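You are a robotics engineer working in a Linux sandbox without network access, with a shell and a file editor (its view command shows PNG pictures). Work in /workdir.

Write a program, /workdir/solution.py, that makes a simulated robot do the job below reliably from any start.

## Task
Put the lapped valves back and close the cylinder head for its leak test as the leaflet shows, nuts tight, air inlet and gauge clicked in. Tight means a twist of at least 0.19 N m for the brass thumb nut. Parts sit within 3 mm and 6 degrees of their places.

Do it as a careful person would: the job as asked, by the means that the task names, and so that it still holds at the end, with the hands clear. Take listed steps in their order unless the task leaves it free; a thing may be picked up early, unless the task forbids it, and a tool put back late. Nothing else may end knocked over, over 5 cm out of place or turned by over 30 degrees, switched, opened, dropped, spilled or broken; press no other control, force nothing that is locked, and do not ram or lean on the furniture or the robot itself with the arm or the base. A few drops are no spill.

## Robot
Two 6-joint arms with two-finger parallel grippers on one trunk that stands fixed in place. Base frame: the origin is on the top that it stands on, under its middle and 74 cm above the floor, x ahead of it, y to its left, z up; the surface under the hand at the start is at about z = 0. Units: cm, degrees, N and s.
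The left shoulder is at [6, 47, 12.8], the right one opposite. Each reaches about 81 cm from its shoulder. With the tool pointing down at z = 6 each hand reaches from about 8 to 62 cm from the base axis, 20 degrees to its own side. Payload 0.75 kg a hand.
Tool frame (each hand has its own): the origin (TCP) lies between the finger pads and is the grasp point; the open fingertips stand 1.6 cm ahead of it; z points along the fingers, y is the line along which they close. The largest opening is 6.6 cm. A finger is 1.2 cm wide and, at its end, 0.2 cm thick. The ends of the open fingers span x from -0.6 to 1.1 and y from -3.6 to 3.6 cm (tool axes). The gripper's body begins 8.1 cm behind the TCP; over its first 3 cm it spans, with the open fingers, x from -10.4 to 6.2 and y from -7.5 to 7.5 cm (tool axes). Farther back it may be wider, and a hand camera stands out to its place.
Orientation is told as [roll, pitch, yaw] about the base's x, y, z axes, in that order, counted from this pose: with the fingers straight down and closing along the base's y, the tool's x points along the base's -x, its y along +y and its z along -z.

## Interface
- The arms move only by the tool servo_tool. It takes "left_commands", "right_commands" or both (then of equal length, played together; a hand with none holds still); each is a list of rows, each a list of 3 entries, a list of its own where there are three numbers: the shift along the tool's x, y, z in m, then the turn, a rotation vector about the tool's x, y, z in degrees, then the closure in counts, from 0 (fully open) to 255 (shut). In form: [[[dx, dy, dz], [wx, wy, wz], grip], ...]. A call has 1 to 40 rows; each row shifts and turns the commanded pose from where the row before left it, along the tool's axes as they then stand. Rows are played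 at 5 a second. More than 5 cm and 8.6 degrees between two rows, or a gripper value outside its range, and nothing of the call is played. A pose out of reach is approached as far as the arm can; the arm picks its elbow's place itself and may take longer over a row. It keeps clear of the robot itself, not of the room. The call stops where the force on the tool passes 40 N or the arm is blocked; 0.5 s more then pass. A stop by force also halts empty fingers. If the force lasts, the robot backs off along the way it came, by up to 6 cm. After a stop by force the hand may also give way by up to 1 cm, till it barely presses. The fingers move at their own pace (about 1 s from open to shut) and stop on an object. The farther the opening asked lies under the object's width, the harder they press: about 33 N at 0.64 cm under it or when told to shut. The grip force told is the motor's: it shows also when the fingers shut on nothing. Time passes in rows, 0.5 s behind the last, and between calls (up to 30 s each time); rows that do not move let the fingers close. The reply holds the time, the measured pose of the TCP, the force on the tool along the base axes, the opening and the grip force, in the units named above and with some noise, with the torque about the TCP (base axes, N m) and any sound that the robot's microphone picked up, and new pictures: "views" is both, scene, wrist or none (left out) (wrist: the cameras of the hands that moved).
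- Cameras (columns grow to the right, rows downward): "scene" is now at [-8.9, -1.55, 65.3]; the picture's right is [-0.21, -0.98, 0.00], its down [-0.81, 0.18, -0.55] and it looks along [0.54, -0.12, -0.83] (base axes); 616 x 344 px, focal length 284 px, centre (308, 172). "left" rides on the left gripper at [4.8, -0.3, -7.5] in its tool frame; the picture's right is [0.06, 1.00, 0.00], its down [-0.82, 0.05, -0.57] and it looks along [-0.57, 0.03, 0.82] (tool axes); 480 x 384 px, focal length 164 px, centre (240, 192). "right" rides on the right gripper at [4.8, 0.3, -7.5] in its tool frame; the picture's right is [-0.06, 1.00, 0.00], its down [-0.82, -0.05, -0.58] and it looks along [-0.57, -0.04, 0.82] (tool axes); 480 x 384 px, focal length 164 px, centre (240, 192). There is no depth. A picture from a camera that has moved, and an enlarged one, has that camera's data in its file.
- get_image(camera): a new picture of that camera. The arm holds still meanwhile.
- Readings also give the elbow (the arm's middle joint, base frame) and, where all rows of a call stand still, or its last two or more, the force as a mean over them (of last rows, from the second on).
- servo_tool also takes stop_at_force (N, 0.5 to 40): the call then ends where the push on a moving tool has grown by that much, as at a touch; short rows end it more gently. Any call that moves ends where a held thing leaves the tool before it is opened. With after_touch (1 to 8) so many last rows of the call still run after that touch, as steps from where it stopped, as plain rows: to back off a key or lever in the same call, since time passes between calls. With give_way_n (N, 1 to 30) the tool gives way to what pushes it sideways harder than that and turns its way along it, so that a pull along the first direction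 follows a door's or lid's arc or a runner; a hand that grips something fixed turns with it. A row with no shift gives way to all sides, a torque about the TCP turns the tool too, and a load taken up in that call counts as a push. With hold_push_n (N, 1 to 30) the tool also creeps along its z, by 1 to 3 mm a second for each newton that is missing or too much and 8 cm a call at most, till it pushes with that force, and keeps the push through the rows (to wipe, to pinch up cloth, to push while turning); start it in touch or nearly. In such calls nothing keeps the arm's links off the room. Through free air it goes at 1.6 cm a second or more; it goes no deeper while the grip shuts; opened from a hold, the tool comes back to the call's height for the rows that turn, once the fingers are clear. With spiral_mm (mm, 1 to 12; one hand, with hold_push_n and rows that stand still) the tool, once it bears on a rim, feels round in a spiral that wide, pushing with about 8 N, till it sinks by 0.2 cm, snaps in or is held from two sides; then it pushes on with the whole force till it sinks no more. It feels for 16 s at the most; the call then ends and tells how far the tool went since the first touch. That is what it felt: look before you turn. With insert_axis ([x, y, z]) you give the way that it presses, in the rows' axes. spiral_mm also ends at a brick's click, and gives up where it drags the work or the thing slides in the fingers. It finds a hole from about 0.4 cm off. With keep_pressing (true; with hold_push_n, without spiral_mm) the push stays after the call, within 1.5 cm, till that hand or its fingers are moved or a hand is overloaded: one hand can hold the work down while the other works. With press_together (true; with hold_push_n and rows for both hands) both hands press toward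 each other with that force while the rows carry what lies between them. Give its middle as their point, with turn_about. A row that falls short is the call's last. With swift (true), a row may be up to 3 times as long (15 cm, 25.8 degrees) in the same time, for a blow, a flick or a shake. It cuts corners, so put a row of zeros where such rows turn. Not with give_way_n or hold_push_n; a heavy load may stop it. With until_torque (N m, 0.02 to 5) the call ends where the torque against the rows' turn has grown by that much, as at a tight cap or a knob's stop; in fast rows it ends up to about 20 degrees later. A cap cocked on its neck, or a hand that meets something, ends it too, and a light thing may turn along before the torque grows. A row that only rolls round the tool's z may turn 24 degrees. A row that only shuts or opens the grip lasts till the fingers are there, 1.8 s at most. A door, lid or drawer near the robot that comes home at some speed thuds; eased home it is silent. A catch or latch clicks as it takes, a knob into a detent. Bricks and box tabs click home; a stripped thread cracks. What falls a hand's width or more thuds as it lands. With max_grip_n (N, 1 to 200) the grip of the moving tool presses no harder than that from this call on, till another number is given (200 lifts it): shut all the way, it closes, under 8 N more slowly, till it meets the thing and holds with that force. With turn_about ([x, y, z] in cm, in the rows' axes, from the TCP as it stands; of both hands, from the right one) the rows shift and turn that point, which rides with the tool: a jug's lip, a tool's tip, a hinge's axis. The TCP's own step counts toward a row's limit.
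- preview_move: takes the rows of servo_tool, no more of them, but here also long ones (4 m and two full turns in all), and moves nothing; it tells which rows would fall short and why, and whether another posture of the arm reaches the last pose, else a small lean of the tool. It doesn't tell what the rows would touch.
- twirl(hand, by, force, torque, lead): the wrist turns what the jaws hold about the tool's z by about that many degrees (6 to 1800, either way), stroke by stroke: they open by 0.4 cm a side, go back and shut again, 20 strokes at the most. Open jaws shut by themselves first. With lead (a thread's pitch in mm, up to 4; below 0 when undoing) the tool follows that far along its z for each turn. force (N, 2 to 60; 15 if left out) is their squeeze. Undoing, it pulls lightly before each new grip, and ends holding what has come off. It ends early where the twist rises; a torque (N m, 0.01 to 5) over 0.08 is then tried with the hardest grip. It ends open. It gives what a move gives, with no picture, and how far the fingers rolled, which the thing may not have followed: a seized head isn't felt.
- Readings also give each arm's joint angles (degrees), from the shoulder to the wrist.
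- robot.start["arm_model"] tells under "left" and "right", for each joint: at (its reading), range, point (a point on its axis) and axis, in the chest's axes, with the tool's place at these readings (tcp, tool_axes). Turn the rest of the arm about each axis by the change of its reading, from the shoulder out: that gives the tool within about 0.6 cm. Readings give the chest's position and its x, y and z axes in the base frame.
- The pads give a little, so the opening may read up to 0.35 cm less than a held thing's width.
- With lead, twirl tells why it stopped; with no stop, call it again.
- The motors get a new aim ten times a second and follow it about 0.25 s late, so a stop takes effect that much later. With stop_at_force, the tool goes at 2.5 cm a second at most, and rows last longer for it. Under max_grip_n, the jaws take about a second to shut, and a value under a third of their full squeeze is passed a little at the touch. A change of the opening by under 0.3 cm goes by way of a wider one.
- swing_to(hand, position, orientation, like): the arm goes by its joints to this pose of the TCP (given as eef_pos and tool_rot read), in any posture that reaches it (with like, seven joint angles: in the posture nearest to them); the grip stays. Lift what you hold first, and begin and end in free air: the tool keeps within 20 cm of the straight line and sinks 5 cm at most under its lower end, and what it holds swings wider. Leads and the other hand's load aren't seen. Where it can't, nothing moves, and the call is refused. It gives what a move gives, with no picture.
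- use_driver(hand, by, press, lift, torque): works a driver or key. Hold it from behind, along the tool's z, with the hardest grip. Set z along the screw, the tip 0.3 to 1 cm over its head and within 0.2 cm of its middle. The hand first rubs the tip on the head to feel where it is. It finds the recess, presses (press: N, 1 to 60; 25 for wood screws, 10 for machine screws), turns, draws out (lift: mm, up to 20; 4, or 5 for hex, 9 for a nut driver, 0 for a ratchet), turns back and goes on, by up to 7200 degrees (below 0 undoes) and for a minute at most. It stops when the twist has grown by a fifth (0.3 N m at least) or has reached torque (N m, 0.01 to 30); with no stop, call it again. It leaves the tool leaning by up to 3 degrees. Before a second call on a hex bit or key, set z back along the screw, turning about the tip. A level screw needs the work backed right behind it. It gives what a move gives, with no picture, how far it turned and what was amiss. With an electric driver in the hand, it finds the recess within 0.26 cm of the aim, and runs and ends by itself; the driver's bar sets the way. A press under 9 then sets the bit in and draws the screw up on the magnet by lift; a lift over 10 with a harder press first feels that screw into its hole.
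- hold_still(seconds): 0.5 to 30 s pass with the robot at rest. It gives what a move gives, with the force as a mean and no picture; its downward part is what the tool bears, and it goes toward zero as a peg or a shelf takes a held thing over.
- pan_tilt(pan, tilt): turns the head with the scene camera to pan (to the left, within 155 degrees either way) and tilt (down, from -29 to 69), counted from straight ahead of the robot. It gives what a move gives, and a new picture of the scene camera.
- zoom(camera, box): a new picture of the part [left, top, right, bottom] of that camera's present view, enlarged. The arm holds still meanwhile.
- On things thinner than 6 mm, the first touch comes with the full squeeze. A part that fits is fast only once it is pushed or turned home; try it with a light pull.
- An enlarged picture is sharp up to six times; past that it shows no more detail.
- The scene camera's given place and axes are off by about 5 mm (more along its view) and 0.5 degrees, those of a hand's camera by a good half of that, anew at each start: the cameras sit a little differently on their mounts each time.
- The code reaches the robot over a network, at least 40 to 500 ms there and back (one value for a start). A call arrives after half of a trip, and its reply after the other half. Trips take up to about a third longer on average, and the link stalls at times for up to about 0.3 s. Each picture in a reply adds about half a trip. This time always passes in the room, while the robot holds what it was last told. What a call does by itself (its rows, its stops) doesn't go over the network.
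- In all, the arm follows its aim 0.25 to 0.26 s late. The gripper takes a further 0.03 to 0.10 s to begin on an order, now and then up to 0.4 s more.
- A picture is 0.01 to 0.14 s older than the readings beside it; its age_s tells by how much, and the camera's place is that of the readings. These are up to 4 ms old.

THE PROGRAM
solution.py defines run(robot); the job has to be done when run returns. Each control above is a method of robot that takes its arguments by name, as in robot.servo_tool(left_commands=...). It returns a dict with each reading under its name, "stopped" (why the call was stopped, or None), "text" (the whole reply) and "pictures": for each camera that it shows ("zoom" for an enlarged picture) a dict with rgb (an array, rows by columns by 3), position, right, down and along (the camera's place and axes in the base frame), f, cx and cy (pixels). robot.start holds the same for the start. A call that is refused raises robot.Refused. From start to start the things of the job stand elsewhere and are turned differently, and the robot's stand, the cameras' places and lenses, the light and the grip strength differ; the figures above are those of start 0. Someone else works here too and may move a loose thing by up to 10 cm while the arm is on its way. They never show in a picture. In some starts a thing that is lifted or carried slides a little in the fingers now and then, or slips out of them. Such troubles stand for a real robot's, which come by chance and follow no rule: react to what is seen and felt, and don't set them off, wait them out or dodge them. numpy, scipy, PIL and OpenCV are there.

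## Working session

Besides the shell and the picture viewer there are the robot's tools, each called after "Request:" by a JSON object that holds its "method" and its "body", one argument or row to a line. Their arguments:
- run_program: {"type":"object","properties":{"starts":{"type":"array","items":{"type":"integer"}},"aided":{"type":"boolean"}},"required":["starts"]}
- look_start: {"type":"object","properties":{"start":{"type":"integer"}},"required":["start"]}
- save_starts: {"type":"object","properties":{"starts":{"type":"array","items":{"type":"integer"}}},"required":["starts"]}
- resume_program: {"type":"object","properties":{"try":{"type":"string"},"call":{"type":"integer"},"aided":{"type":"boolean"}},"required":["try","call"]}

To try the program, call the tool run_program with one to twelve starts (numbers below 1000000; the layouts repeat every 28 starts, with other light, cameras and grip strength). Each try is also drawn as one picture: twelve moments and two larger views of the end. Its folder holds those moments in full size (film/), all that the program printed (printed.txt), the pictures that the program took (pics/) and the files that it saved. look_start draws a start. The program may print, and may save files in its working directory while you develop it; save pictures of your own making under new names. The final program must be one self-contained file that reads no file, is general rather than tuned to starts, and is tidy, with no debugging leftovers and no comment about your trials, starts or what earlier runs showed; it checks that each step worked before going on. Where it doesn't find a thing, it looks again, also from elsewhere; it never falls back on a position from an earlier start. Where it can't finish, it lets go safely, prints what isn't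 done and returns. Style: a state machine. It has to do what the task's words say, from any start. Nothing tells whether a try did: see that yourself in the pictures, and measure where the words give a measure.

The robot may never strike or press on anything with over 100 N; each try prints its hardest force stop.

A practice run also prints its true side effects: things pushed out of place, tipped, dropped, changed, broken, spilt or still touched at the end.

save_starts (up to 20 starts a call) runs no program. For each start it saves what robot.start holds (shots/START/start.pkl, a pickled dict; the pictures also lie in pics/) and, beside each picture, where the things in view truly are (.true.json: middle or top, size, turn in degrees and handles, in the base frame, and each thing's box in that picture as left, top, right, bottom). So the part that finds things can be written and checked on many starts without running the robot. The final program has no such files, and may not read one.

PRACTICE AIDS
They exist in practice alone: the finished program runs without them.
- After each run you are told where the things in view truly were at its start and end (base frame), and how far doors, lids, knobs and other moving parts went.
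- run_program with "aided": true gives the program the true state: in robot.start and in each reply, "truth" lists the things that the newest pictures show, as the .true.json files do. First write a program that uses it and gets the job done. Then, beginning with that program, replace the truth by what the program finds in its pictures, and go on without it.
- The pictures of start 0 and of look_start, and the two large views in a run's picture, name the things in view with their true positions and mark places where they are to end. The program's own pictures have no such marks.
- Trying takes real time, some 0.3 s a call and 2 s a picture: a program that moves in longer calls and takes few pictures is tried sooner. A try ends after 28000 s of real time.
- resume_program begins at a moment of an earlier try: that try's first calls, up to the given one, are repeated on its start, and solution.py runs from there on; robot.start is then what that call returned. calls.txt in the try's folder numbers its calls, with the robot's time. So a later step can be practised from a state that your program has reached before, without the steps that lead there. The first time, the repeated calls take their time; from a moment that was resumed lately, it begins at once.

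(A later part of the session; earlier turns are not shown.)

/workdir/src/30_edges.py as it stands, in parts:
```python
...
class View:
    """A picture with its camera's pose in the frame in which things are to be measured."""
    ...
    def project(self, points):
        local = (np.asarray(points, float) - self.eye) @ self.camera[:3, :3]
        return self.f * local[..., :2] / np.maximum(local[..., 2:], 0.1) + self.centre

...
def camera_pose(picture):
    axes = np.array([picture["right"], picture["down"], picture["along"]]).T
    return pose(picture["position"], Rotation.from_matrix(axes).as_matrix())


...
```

```bash
cd /workdir; ls dev; cat dev/x.sh dev/rec.py dev/sk.py dev/e10.py dev/e11.py dev/e12.py
```

```text
arm0.py
base0.py
dm.py
e0.pkl
e1.py
e10.py
e11.py
e12.py
e2.py
e3.py
e4.py
e5.py
e6.py
e7.py
e8.py
e9.py
head.pkl
headfit.py
heads.pkl
kin0.py
lib.py
logv.py
m1.py
m10.py
m11.py
m12.py
m13.py
m14.py
m15.py
m16.py
m17.py
m18.py
m19.py
m2.py
m20.py
m3.py
m4.py
m5.py
m6.py
m7.py
m8.py
m9.py
mont.py
p1.py
plate.pkl
rec.py
sk.py
truth.py
tt.py
x.sh
#!/bin/bash
# build an experiment: src + recorder + given files
cd /workdir; (for f in src/*.py; do cat $f; echo; echo; done; cat dev/rec.py; cat "$@") > solution.py; python3 -m py_compile solution.py
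import pickle, time
np.set_printoptions(precision=2,suppress=True,linewidth=160)
class Rec:
    def __init__(s,robot): s.r=robot; s.log=[]; s.start=robot.start; s.Refused=robot.Refused; s.last=robot.start; s.tag=None; s.extra={}
    def __getattr__(s,n):
        def f(**k):
            r=getattr(s.r,n)(**k)
            if 'clock' in r: s.last=r
            s.log.append((n,s.tag,k,r,{a:b for a,b in s.last.items() if a not in('pictures','text')}))
            return r
        return f
    def zoomat(s,cam,c,z,tag=None):
        W,H=(616,344) if cam=='scene' else (480,384)
        w=W/z;h=H/z; s.tag=tag
        x=min(max(c[0]-w/2,0),W-w);y=min(max(c[1]-h/2,0),H-h)
        r=s.zoom(camera=cam,box=[x,y,min(x+w,W),min(y+h,H)])['pictures']['zoom']; s.tag=None
        return r
    def save(s): pickle.dump((s.start,s.log),open('log.pkl','wb')); pickle.dump(s.extra,open('extra.pkl','wb'))
def tool_pose(p,r): return pose(p,Rotation.from_euler('xyz',r,degrees=True).as_matrix()@TOOL_DOWN)
def jmove(H,T):
    q=H.joints_for(T); n=int(np.abs(q-H.q).max()/6)+1
    return H.follow([H.q+(q-H.q)*k/n for k in range(1,n+1)])
TRUTH0=[{'name': 'large lapped valve', 'centre': [8.8, -13.3, 0.7], 'yaw': -26.0, 'tilt': 82}, {'name': 'small lapped valve', 'centre': [13.6, -4.0, 0.6], 'yaw': -72.0, 'tilt': 83}, {'name': 'hollow dowel', 'centre': [14.8, -15.7, 1.0], 'yaw': 46.0, 'tilt': 0}, {'name': 'hollow dowel', 'centre': [31.6, -24.6, 1.0], 'yaw': 115.0, 'tilt': 0}, {'name': 'red rubber seal', 'centre': [37.5, 8.8, 1.4], 'yaw': -70.0, 'tilt': 0}, {'name': 'blue test plate', 'centre': [44.9, -36.4, 1.4], 'yaw': 127.0, 'tilt': 0}, {'name': 'brass thumb nut', 'centre': [7.1, -30.8, 1.6], 'yaw': -78.0, 'tilt': 0}, {'name': 'brass thumb nut', 'centre': [13.3, -36.4, 1.6], 'yaw': 76.0, 'tilt': 0}, {'name':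 'brass thumb nut', 'centre': [49.3, -14.9, 1.6], 'yaw': -113.0, 'tilt': 0}, {'name': 'brass thumb nut', 'centre': [39.7, -21.3, 1.6], 'yaw': -100.0, 'tilt': 0}, {'name': 'yellow air inlet', 'centre': [37.0, -26.7, 2.2], 'yaw': 5.0, 'tilt': 0}, {'name': 'pressure gauge', 'centre': [19.7, -21.6, 2.5], 'yaw': 121.0, 'tilt': 0}, {'name': 'long reflector', 'centre': [36.5, 39.4, 1.0], 'yaw': -90.0, 'tilt': 0}, {'name': 'nut board', 'centre': [27.3, -34.6, 0.9], 'yaw': -90.0, 'tilt': 0}, {'name': 'orange indicator bulb', 'centre': [30.5, 27.0, 2.9], 'yaw': -90.0, 'tilt': 0}, {'name': 'black lamp surround', 'centre': [46.5, 46.0, 0.7], 'yaw': -90.0, 'tilt': 0}]
KINDS={'large lapped valve':LARGE,'small lapped valve':SMALL,'hollow dowel':DOWELS,'red rubber seal':SEALS,'blue test plate':PLATES,'brass thumb nut':NUTS,'yellow air inlet':INLETS,'pressure gauge':GAUGES,'nut board':BOARDS[0],'valve block':BOARDS[1]}
def from_truth(x,axis=None):
    k=KINDS.get(x['name'])
    if k is None: return None
    c=np.array(x['centre']); R=turn(EZ*(x['yaw']+90))
    if k.round:
        R=np.eye(3)
        if x['tilt']>5: R=turn(EZ*(x['yaw']-90 if axis is None else axis))@turn(EY*x['tilt'])
    return Thing(k,pose(c-R@k.middle,R))
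ER={'right':[-0.46,0.17,-0.83,1.61,-1.67,-3.49,0.03,-0.25,0.3,-0.08,0.08,0.18,0.17,-0.26,0.22,0.25,-0.79,-0.08,-0.11],
    'left':[-0.41,-0.08,0.32,1.45,2.21,-2.17,0.02,0.13,0.11,-0.01,0.31,0.04,-0.33,0.08,0.14,0.02,0.89,-0.19,0.11]}
DRAW=[]
def show(tag,view,items):
    m=(255*(view.rgb/255.)**0.8).astype(np.uint8)
    m[view.hidden>0]=(m[view.hidden>0]*0.8+np.array([0,0,30])).astype(np.uint8)
    cols=[(0,255,0),(255,0,255),(0,255,255),(255,255,0),(255,0,0)]
    for k,(shape,T) in enumerate(items):
        for u in outline(shape,T,view)[1]:
            cv2.circle(m,tuple(int(v) for v in np.rint(u*16)),10,cols[k%5],-1,cv2.LINE_AA,4)
    cv2.imwrite('d%03d_%s.jpg'%(len(DRAW),tag),m[...,::-1],[cv2.IMWRITE_JPEG_QUALITY,88]); DRAW.append(tag)
def resting(thing,slide,lift=0.08,tip=1.5,swing=8):
    return leeway((slide,slide,lift),(tip,tip,swing),pose(thing.kind.middle,thing.pose[:3,:3].T))
def take(hand,thing,hold,bench):
    kind=thing.kind; tool=thing.pose@hold.tool
    hand.grip=0
    hand.follow(route(hand,hand.joints_for(backed(tool,LOOK_BACK)),bench.obstacles()))
    v1=snapshot(hand,surround(apply(thing.pose,kind.corners),1.5))
    T,sh=locate(kind.shape,[thing.pose],[v1],resting(thing,1.5),1.5)
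    print(' look',T[:3,3]-thing.pose[:3,3],turn_of(T@inverse(thing.pose)),'%.2f'%sh); show('look',v1,[(kind.shape,T)])
    tool=T@hold.tool
    hand.grip=int(255*(1-open_gap(hold.width)/FULL_GAP))
    hand.line(backed(tool,2.0))
    v2=snapshot(hand,surround(apply(T,kind.corners),0.7))
    T2,sh=locate(kind.shape,[T],[v1,v2],resting(thing,1.5),0.3)
    print(' look2',T2[:3,3]-T[:3,3],turn_of(T2@inverse(T)),'%.2f'%sh); show('look2',v2,[(kind.shape,T2)])
    tool=T2@hold.tool
    hand.line(tool,1.2)
    c=apply(inverse(hold.tool),hold.centre)
    print(' at',apply(hand.tool,c)-apply(tool,c),difference(hand.tool,tool)[3:])
    hand.set_gap(0)
    load=Thing(kind,inverse(hand.tool)@T2)
    load.pose=shifted(load.pose,-EY*apply(load.pose,hold.centre)[1])
    print(' gap %.2f of %.2f'%(hand.gap,hold.width),hand.reply[hand.side+'_grip_force'],hand.force)
    bench.loose.remove(thing)
    return load
def see_load(hand,load,hold,tag='held'):
    kind=load.kind; guess=hand.tool@load.pose
    v=snapshot(hand,surround(apply(guess,kind.corners),0.8)); guess=hand.tool@load.pose
    frame=pose(hold.centre,load.pose[:3,:3].T)
    loose=kind in (LARGE,SMALL)
    K=leeway((0.1,0.1,0.06),(6,12,6) if loose else (1,2,1),frame)
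    guesses=[guess]+([guess@frame@pose(rotation=turn(np.array(w)))@inverse(frame) for w in ((0,8,0),(0,-8,0),(5,0,5),(-5,0,-5))] if loose else [])
    T,sh=locate(kind.shape,guesses,[v],K,0.5)
    new=inverse(hand.tool)@T
    print(' %s'%tag,apply(new,hold.centre)-apply(load.pose,hold.centre),turn_of(new@inverse(load.pose)),'%.2f'%sh,'gap',hand.gap); show(tag,v,[(kind.shape,T)])
    load.pose=new
def see_site(hand,bench,load):
    v=snapshot(hand,surround(apply(bench.head,DECK.piece[0]),0.5))
    shape=Group([bench.assembly()],[(load.kind.shape,inverse(bench.head)@hand.tool@load.pose)] if load else [])
    T,sh=locate(shape,[bench.head],[v],leeway(0.2,0.4),0.4,2)
    print(' site',difference(bench.head,T),'%.2f'%sh,len(outline(shape,T,v)[0])); show('site',v,[(shape,T)])
    return T
def aligned(hand,load,target):
    if load.kind.round:
        now=hand.tool@load.pose
        target=pose(target[:3,3],turn_between(now[:3,2],target[:3,2])@now[:3,:3])
    return target@inverse(load.pose)
def state(hand,load,target,tag):
    now=hand.tool@load.pose
    print('  %s'%tag,apply(inverse(target),now[:3,3]),'tilt %.1f'%angle_between(now[:3,2],target[:3,2]),'F',hand.force,'gap',hand.gap,hand.reply['stopped'],hand.reply.get('sound'),hand.reply['clock'])
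def line_up(hand,load,hold,seat,bench):
    cost,spin,lowest=best_fitting(hand,seat,inverse(load.pose),hold.width,bench)
    tool=bench.head@seat.pose@flat(0,0,seat.hover+0.8,spin)@inverse(load.pose)
    hand.follow(route(hand,hand.joints_for(tool),bench.obstacles(),load))
    see_load(hand,load,hold)
    site=see_site(hand,bench,load); target=site@seat.pose
    hand.line(aligned(hand,load,shifted(target,EZ*seat.hover)))
    state(hand,load,target,'hover')
    foot=load.pose[:3,3]; sl=hand.slopes(foot)[:,1]
    goal=target[:3,3]+EZ*seat.entry+sl/sl[2]*(apply(hand.tool,foot)[2]-target[2,3]-seat.entry)
    hand.trim(foot,goal,0.05)
    state(hand,load,target,'trim')
    return target,lowest
def sink(hand,load,target,height):
    foot=load.pose[:3,3]; sl=hand.slopes(foot)[2,1]
    hand.inch(np.eye(6)[1]*(target[2,3]+height-apply(hand.tool,foot)[2])/sl)
def tell(rb,names):
    r=rb.get_image(camera='scene')
    for x in r.get('truth',[]):
        if any(n in x['name'] for n in names) and x.get('centre',[0,0,0])[2]>4: print('  TRUTH',x['name'],x.get('centre'),x.get('tilt'),x.get('yaw'))
def let_go(hand,load,hold,bench):
    hand.set_gap(min(hold.width+0.7,FULL_GAP))
    hand.line(shifted(backed(hand.tool,2.5),EZ*1.5))
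def put(hand,load,hold,seat,bench):
    target,lowest=line_up(hand,load,hold,seat,bench)
    sink(hand,load,target,seat.entry-0.6); state(hand,load,target,'sunk')
    hand.line(aligned(hand,load,shifted(target,EZ*lowest)),0.6); state(hand,load,target,'down to %.2f'%lowest)
    see_load(hand,load,hold,'low')
    let_go(hand,load,hold,bench)
    bench.fitted.append(Thing(seat.kind,seat.pose))
    see_site(hand,bench,None)
def setup(robot):
    rb=Rec(robot); bench=Bench()
    if 'right' not in rb.start.get('pictures',{}): rb.start=dict(rb.start,pictures={s:rb.get_image(camera=s)['pictures'][s] for s in ('right',)})
    hands={s:Hand(rb,s) for s in ('right','left')}
    for s in hands: hands[s].errors[:]=ER[s]
    bench.head=pose([28.3,-15.22,10.2])
    for h in hands.values(): h.errors[16:]+=[0.11,0,-0.05]
    bench.loose=[t for t in map(from_truth,TRUTH0) if t]
    return rb,bench,hands
def still(hand,n=3,**k):
    r=hand.robot.servo_tool(**{hand.side+'_commands':[[[0,0,0],[0,0,0],hand.grip]]*n},**k)
    hand.note(r,False); hand.lose_track(); return r
def said(r): return [l for l in r['text'].split('\n') if not any(l.startswith(a) for a in ('left','right_','right ','chest','head','clock'))]

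def put2(hand,load,hold,seat,bench,lowest=None,aside=None):
    cost,spin,low=best_fitting(hand,seat,inverse(load.pose),hold.width,bench)
    lowest=low if lowest is None else lowest
    tool=bench.head@seat.pose@flat(0,0,seat.hover+0.6,spin)@inverse(load.pose)
    hand.follow(route(hand,hand.joints_for(tool if aside is None else shifted(tool,aside)),bench.obstacles(),load))
    see_load(hand,load,hold)
    site=see_site(hand,bench,load); target=site@seat.pose
    if aside is not None: hand.line(tool)
    for off in [(0,0),(0.1,0),(-0.1,0),(0,0.1),(0,-0.1)]:
        hand.line(aligned(hand,load,shifted(target,[*off,seat.hover])))
        foot=load.pose[:3,3]; sl=hand.slopes(foot)[:,1]
        goal=target[:3,3]+[*off,seat.entry]+sl/sl[2]*(apply(hand.tool,foot)[2]-target[2,3]-seat.entry)
        hand.trim(foot,goal,0.045)
        state(hand,load,target,'trim')
        sink(hand,load,target,seat.entry-0.6); state(hand,load,target,'sunk')
        if apply(hand.tool,foot)[2]-target[2,3]<seat.entry-0.4 or seat.kind is NUTS: break
        sink(hand,load,target,apply(hand.tool,foot)[2]-target[2,3]-0.3); state(hand,load,target,'more')
        if apply(hand.tool,foot)[2]-target[2,3]<seat.entry-0.4: break
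        hand.line(shifted(hand.tool,EZ*0.9))
        see_load(hand,load,hold)
    return target,lowest
def lower(hand,load,target,h):
    hand.line(aligned(hand,load,shifted(target,EZ*h)),0.5); state(hand,load,target,'down to %.2f'%h)
def look(hand,bench,tag):
    v=snapshot(hand,surround(apply(bench.head,DECK.piece[0]),0.8)); show(tag,v,[])

def done(bench,seats):
    for seat in seats:
        bench.loose.remove(next(t for t in bench.loose if t.kind is seat.kind)); bench.fitted.append(Thing(seat.kind,seat.pose))
def rehome(hand):
    hand.lose_track(); hand.follow([hand.q+np.array([2,-3,-2,2,2,2.])]); hand.follow([hand.q-np.array([1,-1,-1,1,1,1.])]); hand.follow([hand.q+np.array([1,-1,-1,1,1,1.])])
def counts(gap): return int(np.clip(round(255*(1-gap/FULL_GAP)+2),0,255))
def run(robot):
    rb,bench,hands=setup(robot); hand=hands['right']
    hand.grip=255; hand.command=hand.q+np.array([0,0.0,-0.45,0,0,0])
    target=bench.head@SEATS[6].pose
    def roll(angle,grip,pre=None,**k):
        n=int(abs(angle)/23.9)+1
        rows=([[[0,0,0],[0,0,0],pre]] if pre is not None else [])+[[[0,0,0],[0,0,angle/n],grip]]*n
        t=hand.reply['clock']; r=rb.servo_tool(right_commands=rows,**k); hand.note(r,False); hand.grip=grip
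        if r['stopped']: hand.command=hand.q.copy()
        else: hand.command[5]+=angle
        print(' roll %d'%angle,'q5 %.1f'%hand.q[5],'tip',apply(inverse(target),apply(hand.tool,[0,0,1.6])),'F',hand.force,'T',r['right_torque'],'gap',hand.gap,r['right_grip_force'],'%.1fs'%(r['clock']-t),said(r))
        return r
    def nut():
        r=rb.get_image(camera='right')
        print('   ',[(x['centre'],x['yaw']) for x in r['truth'] if 'thumb' in x['name'] and x['centre'][2]>10])
    try:
        nut()
        roll(160-hand.q[5],255); nut()
        for k in range(9):
            roll(-160-hand.command[5],counts(3.0),counts(3.0),swift=bool(k%2))
            if k==0:
                hand.line(pose(target[:3,3]+EZ*(2.35+1.6),turn_between(hand.tool[:3,2],-EZ)@hand.tool[:3,:3]))
            r=roll(160-hand.command[5],counts(2.0),counts(2.0),until_torque=0.15); nut()
            if r['stopped']: break
        for k in range(5):
            r=roll(4,counts(2.0) if k<3 else 255); nut()
    finally: rb.save()
def run(robot):
    rb,bench,hands=setup(robot); hand=hands['right']
    try:
        done(bench,SEATS[2:6]); bench.fitted.append(Thing(NUTS,SEATS[6].pose))
        bench.loose=[t for t in bench.loose if t.kind is not NUTS or t.pose[0,3]<20]
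        hand.lose_track(); hand.set_gap(3.5); hand.line(shifted(hand.tool,EZ*4)); rehome(hand)
        for seat in SEATS[10:]:
            th=next(t for t in bench.loose if t.kind is seat.kind)
            cost,hand,hold=direct_plan([hand],th,seat,bench); print(seat.name,np.array(hold.style[0]),hold.style[1:],hand.reply['clock'])
            load=take(hand,th,hold,bench)
            if hand.gap<1: return
            target,lowest=put2(hand,load,hold,seat,bench)
            for h in (0.3,0.0,-0.3,-0.6,-0.9,-1.2):
                lower(hand,load,target,h); print('    ',said(hand.reply))
                if 'click' in hand.reply['text']: break
            see_load(hand,load,hold,'low')
            for k in range(3):
                sink(hand,load,target,apply(hand.tool,load.pose[:3,3])[2]-target[2,3]+0.25); state(hand,load,target,'pull'); print('    ',said(hand.reply))
            let_go(hand,load,hold,bench)
            bench.fitted.append(Thing(seat.kind,seat.pose))
            see_site(hand,bench,None)
        hand.follow(route(hand,np.array([0,-20,90,0,100,0.]),bench.obstacles()))
        tell(rb,['inlet','gauge','plate'])
    finally: rb.save()
def run(robot):
    t0=time.time(); hands={s:Hand(robot,s) for s in ('right','left')}
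    for s,a in (('right',-40),('left',25)):
        H=hands[s]; H.follow(between(H,H.q,np.array([a,-22,88,0,110,0.]),6))
    r=robot.pan_tilt(pan=-18,tilt=54); lens=r['pictures']['scene']; cam=camera_pose(lens); out=[]; tr={}
    for b in tiles(lens,cam,WORK_AREA,0,15):
        z=robot.zoom(camera='scene',box=[float(v) for v in b]); out.append(z['pictures']['zoom'])
        for x in z.get('truth',[])+r.get('truth',[])+robot.start.get('truth',[]): tr[x['name'],tuple(x.get('centre',x.get('top',[])))]=x
    pickle.dump((lens,out,list(tr.values())),open('tiles.pkl','wb'))
```

```bash
cd /workdir; ls runs; ls runs/001* runs/002* | head -60; ls v | head -50; cat dev/lib.py dev/m12.py dev/m15.py dev/truth.py dev/dm.py dev/logv.py
```

```text
003_start0
004_start0
006_start0
007_start0
008_start0
009_start0
010_start0
011_start0
012_start0
013_start0
014_start0
015_start0
016_start0
017_start0
018_start0
019_start0
020_start0
021_start0
022_start0
023_start0
024_start0
025_start28
025_start29
025_start30
025_start31
026_start32
026_start33
026_start34
026_start35
026_start36
026_start37
026_start38
026_start39
026_start40
026_start41
026_start42
026_start43
027_start44
027_start45
027_start46
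027_start47
027_start48
027_start49
027_start50
027_start51
027_start52
027_start53
027_start54
027_start55
a.png
b.png
s0.png
s10.png
s20.png
import glob,sys
sys.path.insert(0,'/workdir/dev')
from logv import *
from truth import truth
import json,time
np.set_printoptions(precision=2,suppress=True,linewidth=170)
for _f in sorted(glob.glob('/workdir/src/*.py')): exec(compile(open(_f).read(),_f,'exec'))
def draw(view,items,scale=1,gamma=0.8):
    m=(255*(view.rgb/255.)**gamma).astype(np.uint8)
    m[view.hidden>0]=(m[view.hidden>0]*0.7+np.array([0,0,50])).astype(np.uint8)
    m=cv2.resize(m,None,fx=scale,fy=scale,interpolation=cv2.INTER_CUBIC)
    cols=[(0,255,0),(255,0,255),(0,255,255),(255,255,0),(255,0,0)]
    for k,(shape,T) in enumerate(items):
        for u in outline(shape,T,view)[1]:
            cv2.circle(m,tuple(int(v) for v in np.rint(((u+.5)*scale-.5)*16)),12,cols[k%5],-1,cv2.LINE_AA,4)
    return m
def crop(m,c,w,h=None):
    h=h or w
    return cv2.getRectSubPix(m,(int(w),int(h)),(float(c[0]),float(c[1])))
def bundle(make,params,obs,free,reaches=(4,3,2,2),prior=None,verbose=True):
    """make(params)->shape; obs: list of [views, pose, spread, expected]; refines params in `free` and poses"""
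    params=dict(params); p0=dict(params)
    for reach in reaches:
        shape=make(params); n=len(free)
        H=np.diag([1/(prior or {}).get(k,0.2)**2 for k in free]); b=H@np.array([p0[k]-params[k] for k in free])
        alts=[make({**params,k:params[k]+1e-3}) for k in free]; sh=[]
        for o in obs:
            views,T,spread,exp=o
            T,share=fit(shape,T,views,spread,(reach,reach),exp); o[1]=T; sh.append(share)
            A=np.zeros((n+6,n+6)); g=np.zeros(n+6)
            for v in views:
                pts,pix,nor,sg=outline(shape,T,v)
                if len(pts)==0: continue
                off,w,J=edge_terms(shape,T,v,reach)
                eye=apply(inverse(T),v.eye)
                cols=[]
                for a in alts:
                    ap=a.edges(eye)[0]; D=((ap[None]-pts[:,None])**2).sum(-1); idx=D.argmin(1)
                    cols.append(((v.project(apply(T,ap[idx]))-pix)*nor).sum(1)/1e-3*(D.min(1)<(4e-3)**2))
                Jp=np.stack(cols,1)
                w=w/(1+(off/(0.4*reach))**2)**2; JJ=np.hstack([Jp,J])
                A+=JJ.T@(w[:,None]*JJ); g+=JJ.T@(w*off)
            K=spread; A[n:,n:]+=K; g[n:]+=K@difference(T,exp)
            Ci=np.linalg.inv(A[n:,n:]); H+=A[:n,:n]-A[:n,n:]@Ci@A[n:,:n]; b+=g[:n]-A[:n,n:]@Ci@g[n:]
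        d=np.linalg.solve(H,b)
        for k,x in zip(free,d): params[k]+=x
        if verbose: print('reach',reach,'share %.3f'%np.mean(sh),'max step %.3f'%np.abs(d).max())
    return params,dict(zip(free,np.sqrt(np.diag(np.linalg.inv(H)))))

class _R: pass
def hand_for(run,side='right',errors=None):
    r=_R(); r.start=load(run)[0]; H=Hand(r,side)
    if errors is not None: H.errors[:]=errors
    return H
E0=np.r_[-0.87,-0.34,-0.37,1.71,-1.59,-3.55,-0.07,0.48,-0.36,0.1,0.07,0.16,0.23,-0.22,0.3,0.16,-1.0,0,0]
def wview(H,p): return View(p,H.tool_at(H.picture_joints(p))@H.mount())
def along(p,axis): return pose(p,turn_between(EZ,axis))
from lib import *
def scene(s,density=14,height=0):
    lens,out,tr=pickle.load(open(sorted(glob.glob('/workdir/runs/*_start%d/tiles.pkl'%s))[-1],'rb'))
    return mosaic(out,camera_pose(lens),WORK_AREA,height,density),tr
if __name__=='__main__':
    ims=[draw(scene(int(s))[0],[],1,0.8) for s in sys.argv[2:]]
    mont(ims,2 if len(ims)>1 else 1,'../v/a.png',float(sys.argv[1]))
from m12 import *
import collections
heads=pickle.load(open('heads.pkl','rb'))
KINDS={'large lapped valve':LARGE,'small lapped valve':SMALL,'hollow dowel':DOWELS,'red rubber seal':SEALS,'blue test plate':PLATES,'brass thumb nut':NUTS,'yellow air inlet':INLETS,'pressure gauge':GAUGES,'nut board':BOARDS[0],'valve block':BOARDS[1]}
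DP=[[4.3,0.5,0],[-3.5,0.5,0],[0,4.2,0],[2,4.3,0],[-1,7.2,0],[1,7.2,0],[-2,7.2,0]]
st=collections.defaultdict(list)
def alltruth(s):
    v,tr=scene(s,2); d={}
    for x in tr+truth(s%28): d[x['name'],tuple(x['centre'])]=x
    return list(d.values())
if __name__=='__main__':
  for s in range(28,56):
    v,_=scene(s); tr=alltruth(s); H=heads[s]
    white=np.median(v.lookup(v.rgb,v.project(apply(H,DP))),0)
    hsv=cv2.cvtColor(cv2.GaussianBlur(v.rgb/white.astype(np.float32),(0,0),1).astype(np.float32),cv2.COLOR_RGB2HSV)
    off=np.r_[H[:2,3]-[28.3,round((H[1,3]+15.2)/5)*5-15.2],0]
    cnt=collections.Counter(x['name'] for x in tr if x['name'] in KINDS)
    if sum(n for k,n in cnt.items() if k not in('nut board','valve block','seal rest'))!=12: print(s,cnt)
    for x in tr:
        k=KINDS.get(x['name'])
        if k is None or x['tilt']>5: continue
        R=turn(EZ*(x['yaw']+90)); T=pose(np.array(x['centre'])+off-R@k.middle,R)
        T,sh=locate(k.shape,[T],[v],leeway((1,1,.05),(.5,.5,3)),1.0)
        if sh>0.45: st[k.name].append(v.lookup(hsv,v.project(apply(T,k.inside))))
    for n,p in dict(table=[8,-3,0],table2=[14,18,0],kraft=[49,-22+H[1,3]+15,0],green=[40,24+H[1,3]+15,0],blue=[47,-50+H[1,3]+15,0]).items(): st[n].append(v.lookup(hsv,v.project(np.array([p]))))
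  for k,a in st.items():
    a=np.vstack(a); a[:,0]=wrap(a[:,0]-60)+60; print('%-12s %3d'%(k,len(st[k])),*[np.percentile(a[:,i],[5,25,50,75,95]) for i in range(3)])
import json,pickle,glob
def truth(s):
    out={}
    for c in ('scene','right','left'):
        for x in json.load(open(f'/workdir/shots/{s}/pics/000_{c}.true.json'))['things']:
            out[(x['name'],tuple(x.get('centre',x.get('top',[]))))]=x
    return list(out.values())
import sys,glob
sys.path.insert(0,'/workdir/dev')
from logv import *
run=glob.glob('/workdir/runs/'+sys.argv[1]+'*')[0]
fs=sorted(glob.glob(run+'/d[0-9]*.jpg'))
sel=sys.argv[2] if len(sys.argv)>2 else ':'
if ':' in sel: fs=eval('fs[%s]'%sel)
else: fs=[fs[int(k)] for k in sel.split(',')]
cols=int(sys.argv[3]) if len(sys.argv)>3 else 4
sc=float(sys.argv[4]) if len(sys.argv)>4 else 0.8
mont([Image.open(f) for f in fs],cols,'/workdir/v/a.png',sc,[f.split('/')[-1] for f in fs])
print(len(fs),Image.open(fs[0]).size)
import pickle,sys,numpy as np
from PIL import Image,ImageDraw
def load(run):
    return pickle.load(open(f'/workdir/runs/{run}/log.pkl','rb'))
def pics(run,tag=None):
    st,log=load(run); out=[]
    for i,(n,t,k,r,l) in enumerate(log):
        for c,p in r.get('pictures',{}).items():
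            if tag is None or t==tag: out.append(dict(p,i=i,tag=t,cam=k.get('camera',c),state=l,truth=r.get('truth')))
    return out
def mont(ims,cols,path,scale=1,labels=None):
    ims=[Image.fromarray(m) if isinstance(m,np.ndarray) else m for m in ims]
    ims=[m.resize((int(m.width*scale),int(m.height*scale)),Image.LANCZOS) for m in ims]
    w=max(m.width for m in ims);h=max(m.height for m in ims)
    W=Image.new('RGB',(w*cols,h*((len(ims)+cols-1)//cols)))
    for i,m in enumerate(ims):
        ImageDraw.Draw(m).text((2,2),str(labels[i] if labels else i),fill=(255,255,0))
        W.paste(m,((i%cols)*w,(i//cols)*h))
    W.save(path)
import cv2
def grid(rgb,scale=2,step=40,gamma=0.7):
    m=(255*(rgb/255.)**gamma).astype(np.uint8)
    m=cv2.resize(m,None,fx=scale,fy=scale,interpolation=cv2.INTER_CUBIC)
    for x in range(0,rgb.shape[1],step):
        for y in range(0,rgb.shape[0],step):
            cv2.drawMarker(m,(int(x*scale),int(y*scale)),(0,255,255),cv2.MARKER_CROSS,5,1)
        cv2.putText(m,str(x),(int(x*scale)+2,20),0,0.4,(0,255,0),1)
    for y in range(0,rgb.shape[0],step): cv2.putText(m,str(y),(2,int(y*scale)-2),0,0.4,(0,255,0),1)
    return m
def ortho(p,z,x0,x1,y0,y1,res,M=None):
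    """top view, x up, y left; M maps model->world (R,t)"""
    xs=np.arange(x1,x0,-1/res); ys=np.arange(y1,y0,-1/res)
    X=np.stack(np.broadcast_arrays(xs[:,None],ys[None,:],z),-1)
    if M is not None: X=X@M[0].T+M[1]
    d=X-p['position']; w=d@p['along']
    u=p['cx']+p['f']*(d@p['right'])/w-.5; v=p['cy']+p['f']*(d@p['down'])/w-.5
    return cv2.remap(p['rgb'],u.astype(np.float32),v.astype(np.float32),cv2.INTER_CUBIC)
def ogrid(m,x1,y1,res,gamma=0.7,step=1):
    m=(255*(m/255.)**gamma).astype(np.uint8)
    for i in np.arange(0,m.shape[0]/res,step):
        cv2.putText(m,'%g'%(x1-i),(0,int(i*res)),0,0.35,(0,255,0),1)
        for j in np.arange(0,m.shape[1]/res,step): cv2.drawMarker(m,(int(j*res),int(i*res)),(0,255,255),cv2.MARKER_CROSS,4,1)
    for j in np.arange(0,m.shape[1]/res,step): cv2.putText(m,'%g'%(y1-j),(int(j*res),10),0,0.35,(0,255,0),1)
    return mls: cannot access 'runs/001*': No such file or directory
ls: cannot access 'runs/002*': No such file or directory
```

View /workdir/start0/pics/000_scene.png

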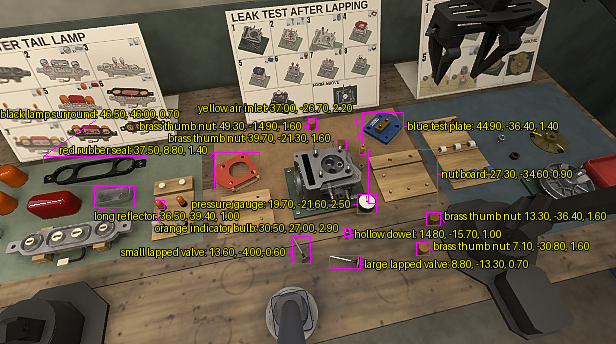

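```bash
cd /workdir; cat > dev/e13.py <<'E'
def run(robot):
    r=robot.pan_tilt(pan=-12,tilt=35); lens=r['pictures']['scene']; cam=camera_pose(lens)
    cv2.imwrite('full.png',lens['rgb'][...,::-1])
    v=View(lens)
    k=0
    for z in (17,10,4):
        for y in (-4,-15,-26):
            c=v.project(np.array([54.6+0.3*z,y,z])); w,h=616/6,344/6
            p=robot.zoom(camera='scene',box=[float(c[0]-w/2),float(c[1]-h/2),float(c[0]+w/2),float(c[1]+h/2)])['pictures']['zoom']
            cv2.imwrite('d%03d_leaf.jpg'%k,p['rgb'][...,::-1]); k+=1
E
dev/x.sh dev/e13.py
```

```text
(no output)
```

Request:
{"method": "run_program", "body": {
  "starts": [0]
}}

```text
start 0: the program ran to its end; ended at 2 s after 10 calls; force stops 0; side effects: none; picture: runs/028_start0/film.png
truly, at the start (base frame, cm): large lapped valve middle [8.8, -13.3, 0.7], turned -26.0 degrees; small lapped valve middle [13.6, -4.0, 0.6], turned -72.0 degrees; hollow dowel middle [14.8, -15.7, 1.0], turned 46.0 degrees; hollow dowel middle [31.6, -24.6, 1.0], turned 115.0 degrees; red rubber seal middle [37.5, 8.8, 1.4], turned -70.0 degrees; blue test plate middle [44.9, -36.4, 1.4], turned 127.0 degrees; brass thumb nut middle [7.1, -30.8, 1.6], turned -78.0 degrees; brass thumb nut middle [13.3, -36.4, 1.6], turned 76.0 degrees; brass thumb nut middle [49.3, -14.9, 1.6], turned -113.0 degrees; brass thumb nut middle [39.7, -21.3, 1.6], turned -100.0 degrees; yellow air inlet middle [37.0, -26.7, 2.2], turned 5.0 degrees; pressure gauge middle [19.7, -21.6, 2.5], turned 121.0 degrees; long reflector middle [36.5, 39.4, 1.0], turned -90.0 degrees; nut board middle [27.3, -34.6, 0.9], turned -90.0 degrees; orange indicator bulb middle [30.5, 27.0, 2.9], turned -90.0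 degrees; black lamp surround middle [46.5, 46.0, 0.7], turned -90.0 degrees
truly, at the end (base frame, cm): large lapped valve middle [8.8, -13.3, 0.7], turned -26.0 degrees; small lapped valve middle [13.6, -4.0, 0.6], turned -72.0 degrees; hollow dowel middle [14.8, -15.7, 1.0], turned 46.0 degrees; hollow dowel middle [31.6, -24.6, 1.0], turned 115.0 degrees; red rubber seal middle [37.5, 8.8, 1.4], turned -70.0 degrees; blue test plate middle [44.9, -36.4, 1.4], turned 127.0 degrees; brass thumb nut middle [13.3, -36.4, 1.6], turned 76.0 degrees; brass thumb nut middle [49.3, -14.9, 1.6], turned -113.0 degrees; brass thumb nut middle [39.7, -21.3, 1.6], turned -100.0 degrees; yellow air inlet middle [37.0, -26.7, 2.2], turned 5.0 degrees; pressure gauge middle [19.7, -21.6, 2.5], turned 121.0 degrees; long reflector middle [36.5, 39.4, 1.0], turned -90.0 degrees; nut board middle [27.3, -34.6, 0.9], turned -90.0 degrees; orange indicator bulb middle [30.5, 27.0, 2.9], turned -90.0 degrees; black lamp surround middle [46.5, 46.0, 0.7], turned -90.0 degrees; clear stop bulb middle [25.0, 27.0, 3.1], turned -90.0 degrees
```

```bash
cd /workdir; python3 dev/dm.py 028 : 3 1.0
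```

```text
9 (616, 344)
```

View /workdir/v/a.png

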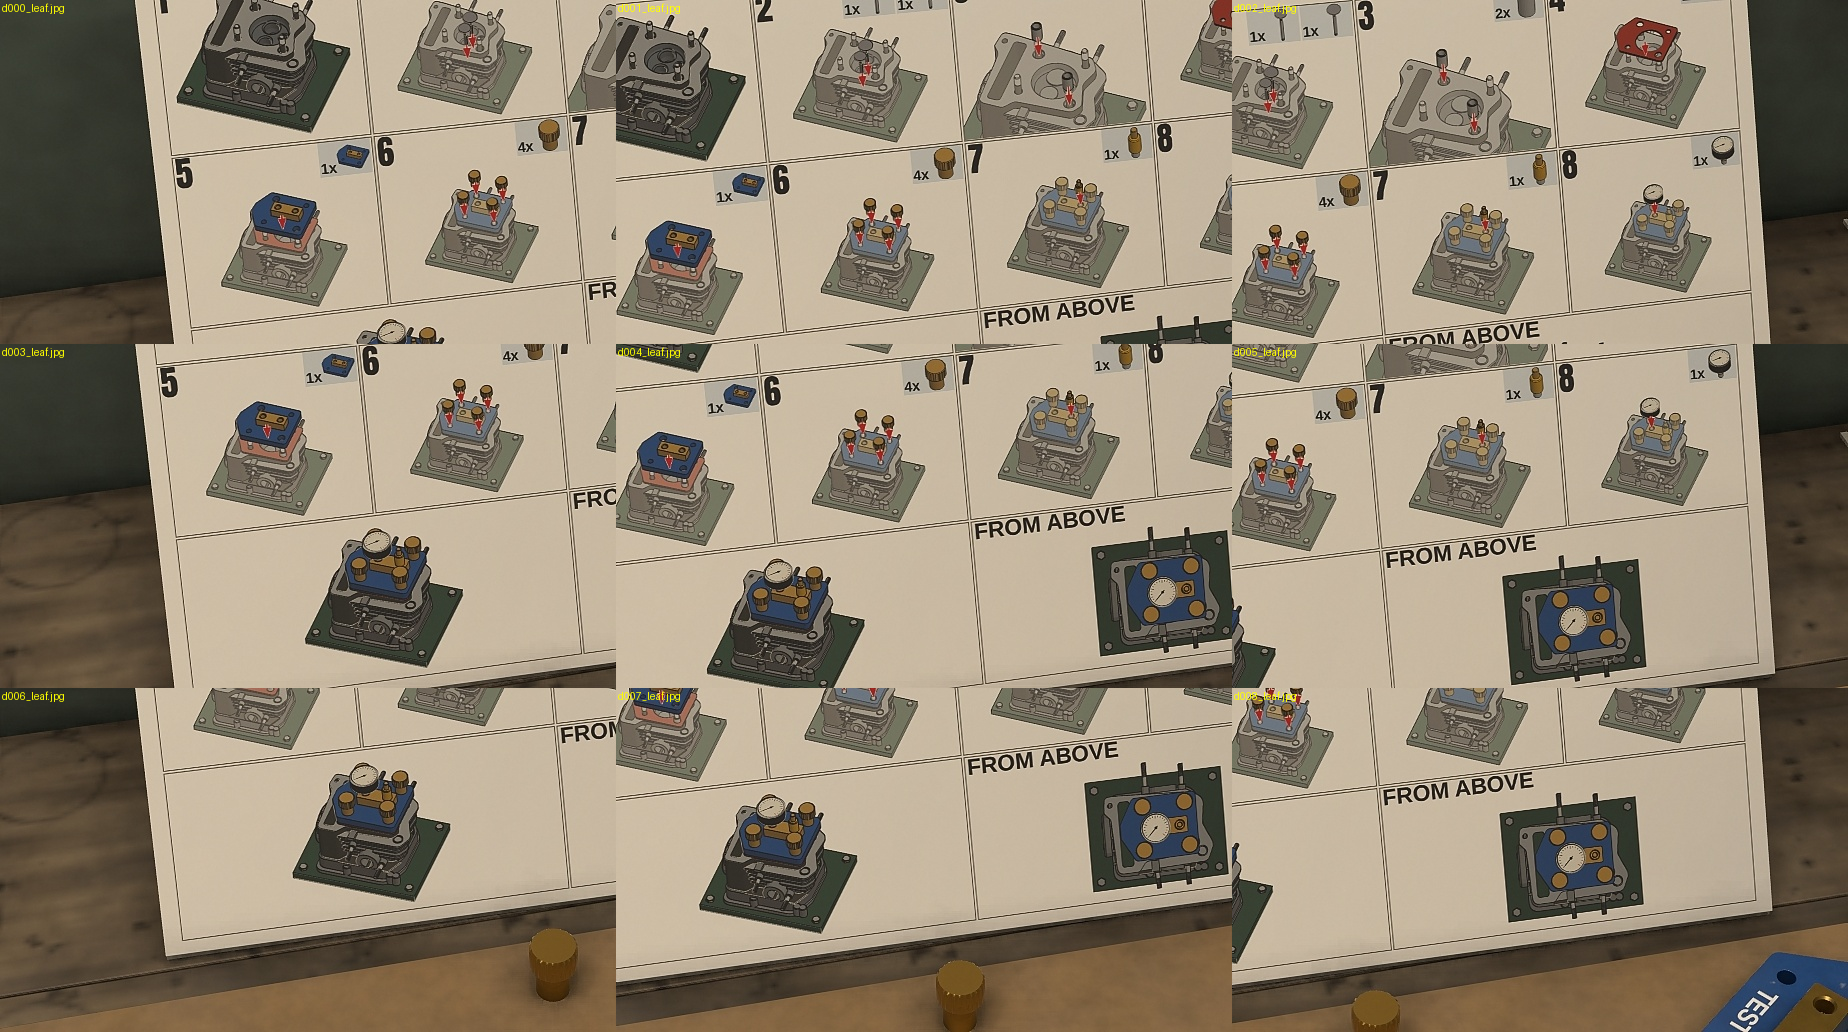

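```bash
cd /workdir; grep -n "aside" dev/e[5-9].py | cut -c1-260; cut -c1-230 runs/023_start0/printed.txt | tail -32
```

```text
dev/e7.py:10:            aside=None
dev/e7.py:11:            if seat.kind is PLATES: aside=(bench.head@inverse(load.pose))[:3,1]*8+EZ*0.5
dev/e7.py:12:            target,lowest=put2(hand,load,hold,seat,bench,aside=aside)
    [([25.6, -18.1, 14.0], 179.0)]
 roll -320 q5 -159.5 tip [-0.06  0.01  2.47] F [1.7 1.2 2.9] T [-0.09, 0.18, -0.02] gap 2.92 0.1 3.8s []
 roll 320 q5 159.1 tip [ 0.04 -0.01  2.21] F [ 6.4  8.4 -0.9] T [-0.11, -0.13, 0.04] gap 2.27 15.7 5.0s []
    [([25.6, -18.1, 13.9], -143.0)]
 roll -320 q5 -159.5 tip [-0.04 -0.2   2.35] F [ 0.2 -0.4 -2. ] T [-0.06, 0.08, -0.02] gap 2.99 0.1 3.8s []
 roll 320 q5 159.4 tip [-0.   -0.19  2.33] F [ 1.4  1.4 -1.7] T [0.11, -0.31, 0.12] gap 2.29 18.8 5.0s []
    [([25.6, -18.1, 13.8], -104.0)]
 roll -320 q5 -159.3 tip [-0.08 -0.17  2.37] F [ 2.8  4.2 -1.5] T [-0.12, 0.18, -0.02] gap 2.98 0.1 3.8s []
 roll 320 q5 159.8 tip [ 0.06 -0.07  2.32] F [ 4.   5.6 -0.1] T [0.03, 0.05, 0.05] gap 2.27 15.1 5.1s []
    [([25.6, -18.1, 13.7], -58.0)]
 roll -320 q5 -159.5 tip [-0.13 -0.16  2.41] F [ 2.2  3.3 -1.7] T [-0.03, -0.13, 0.05] gap 2.97 0.1 3.9s []
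 roll 320 q5 159.3 tip [ 0.02 -0.1   2.36] F [ 0.3  2.4 -0.5] T [0.08, -0.13, 0.03] gap 2.26 14.4 3.8s []
    [([25.6, -18.1, 13.6], -22.0)]
 roll -320 q5 -159.6 tip [-0.02 -0.15  2.37] F [ 2.3  3.2 -0.9] T [-0.09, 0.04, 0.01] gap 2.96 0.1 3.7s []
 roll 320 q5 159.5 tip [ 0.01 -0.1   2.34] F [1.5 2.4 0. ] T [0.19, -0.17, 0.05] gap 2.29 19.1 5.0s []
    [([25.6, -18.1, 13.4], 17.0)]
 roll -320 q5 -159.4 tip [-0.03 -0.14  2.36] F [ 3.2  5.7 -0.8] T [-0.06, 0.0, 0.02] gap 2.98 0.1 3.9s []
 roll 320 q5 159.6 tip [ 0.01 -0.1   2.36] F [2.  1.5 0.8] T [0.13, -0.13, 0.02] gap 2.25 15.4 4.6s []
    [([25.6, -18.1, 13.3], 64.0)]
 roll -320 q5 -159.6 tip [-0.06 -0.14  2.39] F [ 1.3  2.5 -1. ] T [-0.02, 0.07, -0.01] gap 2.97 0.0 3.8s []
 roll 320 q5 -13.3 tip [ 0.   -0.11  2.4 ] F [0.2 2.7 2.1] T [-0.27, 0.13, -0.17] gap 2.25 17.8 3.2s ['stopped in row 8 (right hand): the torque grew by the amount asked; the commanded pose is now the measured one']
    [([25.6, -18.1, 13.3], -62.0)]
 roll 4 q5 -12.0 tip [-0.01 -0.11  2.4 ] F [ 0.2 -1.7  0.4] T [0.15, 0.01, 0.22] gap 2.25 17.9 0.9s []
    [([25.6, -18.1, 13.3], -62.0)]
 roll 4 q5 -8.1 tip [-0.01 -0.11  2.39] F [-0.5 -0.9  0.5] T [0.23, -0.09, 0.31] gap 2.25 17.8 0.8s []
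    [([25.6, -18.1, 13.3], -62.0)]
 roll 4 q5 -4.2 tip [-0.04 -0.13  2.39] F [1.  1.3 2. ] T [0.22, -0.1, 0.3] gap 2.28 18.8 0.9s []
    [([25.6, -18.1, 13.3], -63.0)]
 roll 4 q5 -0.7 tip [-0.05 -0.13  2.39] F [-0.9 -2.9  0.8] T [0.07, -0.07, 0.35] gap 2.26 32.0 1.3s []
    [([25.6, -18.1, 13.3], -66.0)]
 roll 4 q5 3.3 tip [-0.07 -0.21  2.4 ] F [-1.7 -3.6  1.2] T [0.28, -0.07, 0.37] gap 2.27 32.4 0.9s []
    [([25.6, -18.1, 13.3], -66.0)]
```

```bash
cd /workdir; cut -c1-200 runs/024_start0/printed.txt | head -50; cut -c1-160 runs/013_start0/printed.txt | head -32
```

```text
air inlet [0.  0.  2.4] (np.float64(0.0), 0.7) 210.9
 look [ 0.09  0.02 -0.03] [-0.44 -0.65 -0.  ] 0.74
 look2 [ 0.   -0.01  0.02] [-0.19 -0.12 -0.  ] 0.66
 at [-0.08  0.12  0.2 ] [ 0.12 -0.01 -0.19]
 gap 1.23 of 1.39 32.8 [-4.6 -2.9  1.6]
 held [-0.1  -0.   -0.03] [-0.01 -0.41  0.  ] 0.48 gap 1.23
 site [-0.05 -0.06 -0.01  0.06  0.07 -0.19] 0.49 269
  trim [-0.03 -0.02  1.19] tilt 0.2 F [2.3 2.6 1.3] gap 1.23 None None 229.6
  sunk [-0.04 -0.06  0.99] tilt 0.7 F [-2.3 -4.2  0.5] gap 1.23 None None 230.4
  more [0.04 0.   0.72] tilt 0.9 F [0.4 0.5 3.4] gap 1.23 None None 231.2
  down to 0.30 [0.03 0.02 0.22] tilt 0.4 F [ 8.7 11.9  2.1] gap 1.23 None None 231.9
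     []
  down to 0.00 [ 0.06 -0.02  0.17] tilt 0.2 F [ 9.7 11.1  2.8] gap 1.23 None None 232.7
     []
  down to -0.30 [0.05 0.   0.06] tilt 0.5 F [ 4.1  5.8 14.6] gap 1.23 None None 233.4
     ['heard: snap']
  down to -0.60 [0.06 0.01 0.06] tilt 0.6 F [ 0.9  1.7 19.9] gap 1.23 None None 234.4
     []
  down to -0.90 [ 0.1   0.06 -0.04] tilt 0.8 F [-0.1 -1.4 22.6] gap 1.23 None None 235.4
     []
  down to -1.20 [ 0.11  0.08 -0.09] tilt 1.2 F [-1.3 -2.3 23. ] gap 1.23 None None 236.5
     []
 low [-0.07  0.02 -0.04] [-0.34 -0.81 -0.  ] 0.39 gap 1.23
  pull [ 0.18  0.2  -0.11] tilt 2.8 F [ 8.8 10.8  2.3] gap 1.23 None None 237.6
     []
  pull [ 0.19  0.21 -0.12] tilt 2.9 F [10.2 14.1  0.4] gap 1.23 None None 238.3
     []
  pull [ 0.19  0.21 -0.12] tilt 3.0 F [12.  15.4 -3.2] gap 1.23 None None 239.1
     []
 site [-0.06 -0.05 -0.05 -0.02 -0.09 -0.07] 0.51 517
gauge [0. 0. 4.] (np.float64(15.0), 0.8) 241.0
 look [ 0.06 -0.04 -0.11] [-0.14 -0.22  0.  ] 0.95
 look2 [-0.03  0.03  0.05] [ 0.13  0.25 -0.  ] 0.78
 at [-0.12 -0.   -0.  ] [0.05 0.1  0.37]
 gap 4.08 of 4.20 32.9 [-1.3 -0.5  7.3]
 held [ 0.06 -0.03  0.01] [-0.64 -0.02 -0.17] 0.86 gap 4.08
 site [-0.09 -0.04  0.02  0.16 -0.19 -0.1 ] 0.52 389
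  trim [ 0.03 -0.02  0.99] tilt 0.6 F [ 8.8 14.5  2.5] gap 4.08 None None 263.0
  sunk [ 0.14 -0.03  0.5 ] tilt 1.0 F [2.6 1.7 5. ] gap 4.08 None None 263.8
  down to 0.30 [0.15 0.01 0.07] tilt 0.5 F [ 9.3 13.   2.7] gap 4.08 None None 264.6
     []
  down to 0.00 [ 0.15 -0.    0.07] tilt 0.4 F [ 9.8 12.6  5.1] gap 4.08 None None 265.4
     []
  down to -0.30 [ 0.17  0.   -0.03] tilt 0.2 F [ 8.7 12.5  6.2] gap 4.09 None None 266.1
     ['heard: snap']
  down to -0.60 [ 0.15  0.03 -0.04] tilt 0.7 F [ 2.9  4.  17.2] gap 4.09 None None 267.1
     []
  down to -0.90 [ 0.14  0.06 -0.04] tilt 1.1 F [ 3.8  5.3 22.6] gap 4.09 None None 268.1
     []
  down to -1.20 [ 0.14  0.09 -0.04] tilt 1.6 F [ 5.   6.5 25.8] gap 4.09 None None 269.2
large valve ((np.float64(0.0), np.float64(0.0), np.float64(6.7)), np.float64(67.5), 0.55) 0.0
 look [ 0.1  -0.2  -0.06] [-0.52  0.24 -1.67] 0.64
 look2 [ 0.01  0.02 -0.01] [-0.09  0.05  0.01] 0.62
 at [ 0.07 -0.05 -0.12] [-0.14  0.21 -0.05]
 trimmed 0.15 12.4
 gap 2.34 of 2.49 32.8 [-0.3 -0.8  4.4]
 held [-0.07 -0.    0.02] [-0.13 -0.32 -0.31] 0.81 gap 2.34
 site [ 0.02 -0.01  0.02 -0.05 -0.01  0.11] 0.84 99
  hover [0.14 0.07 7.62] tilt 0.3 F [1.4 1.1 4.9] gap 2.34 None None 22.0
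  trim [0.24 0.08 7.44] tilt 0.3 F [ 0.8 -0.7  4.1] gap 2.34 None None 22.8
  sunk [-0.   -0.    3.69] tilt 5.9 F [-1.  -2.1  3.2] gap 2.34 None None 23.5
  down to 2.33 [0.05 0.09 2.42] tilt 0.2 F [11.3  5.  -5.6] gap 2.34 None None 24.9
 low [ 0.02  0.   -0.04] [-0.13 -1.02 -0.32] 0.56 gap 2.34
 site [ 0.03 -0.    0.04 -0.06 -0.06  0.09] 0.85 263
small valve ((np.float64(0.0), np.float64(0.0), np.float64(6.7)), np.float64(82.5), 0.7) 27.1
 look [-0.07 -0.18 -0.03] [ 0.05 -0.18 -1.5 ] 0.64
 look2 [-0.    0.03 -0.  ] [ 0.02 -0.06  0.1 ] 0.60
 at [ 0.1 -0.1  0.1] [-0.13 -0.03  0.05]
 trimmed 0.12 43.9
 gap 1.94 of 2.09 32.7 [ 2.8 12.8  0.3]
 held [-0.11 -0.    0.02] [ 0.22 -0.21  1.61] 0.76 gap 1.94
 site [-0.03  0.01 -0.   -0.04 -0.08 -0.  ] 0.93 50
  hover [ 0.07 -0.15  7.53] tilt 0.3 F [0.3 1.6 4.1] gap 1.94 None None 59.3
  trim [0.01 0.23 7.75] tilt 0.6 F [1.  4.9 0.8] gap 1.94 None None 64.7
  sunk [ 0.05 -0.35  4.13] tilt 6.0 F [ 0.7 -0.6  5.9] gap 1.94 None None 65.5
  down to 3.21 [ 0.04 -0.21  2.97] tilt 0.3 F [-1.4  2.2  3.1] gap 1.94 None None 67.0
 low [ 0.03 -0.    0.  ] [0.25 0.97 1.92] 0.52 gap 1.94
 site [-0.06  0.01 -0.03 -0.03 -0.19 -0.07] 0.81 154
dowel 1 ((np.float64(0.0), np.float64(0.0), np.float64(1.55)), np.float64(-7.5), 0.45) 69.2
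 look [-0.03 -0.03 -0.08] [-0.12 -0.21  0.  ] 0.50
 look2 [ 0.02  0.01 -0.03] [ 0.02 -0.    0.  ] 0.53
 at [-0.03 -0.12  0.05] [-0.19  0.2   0.42]
```

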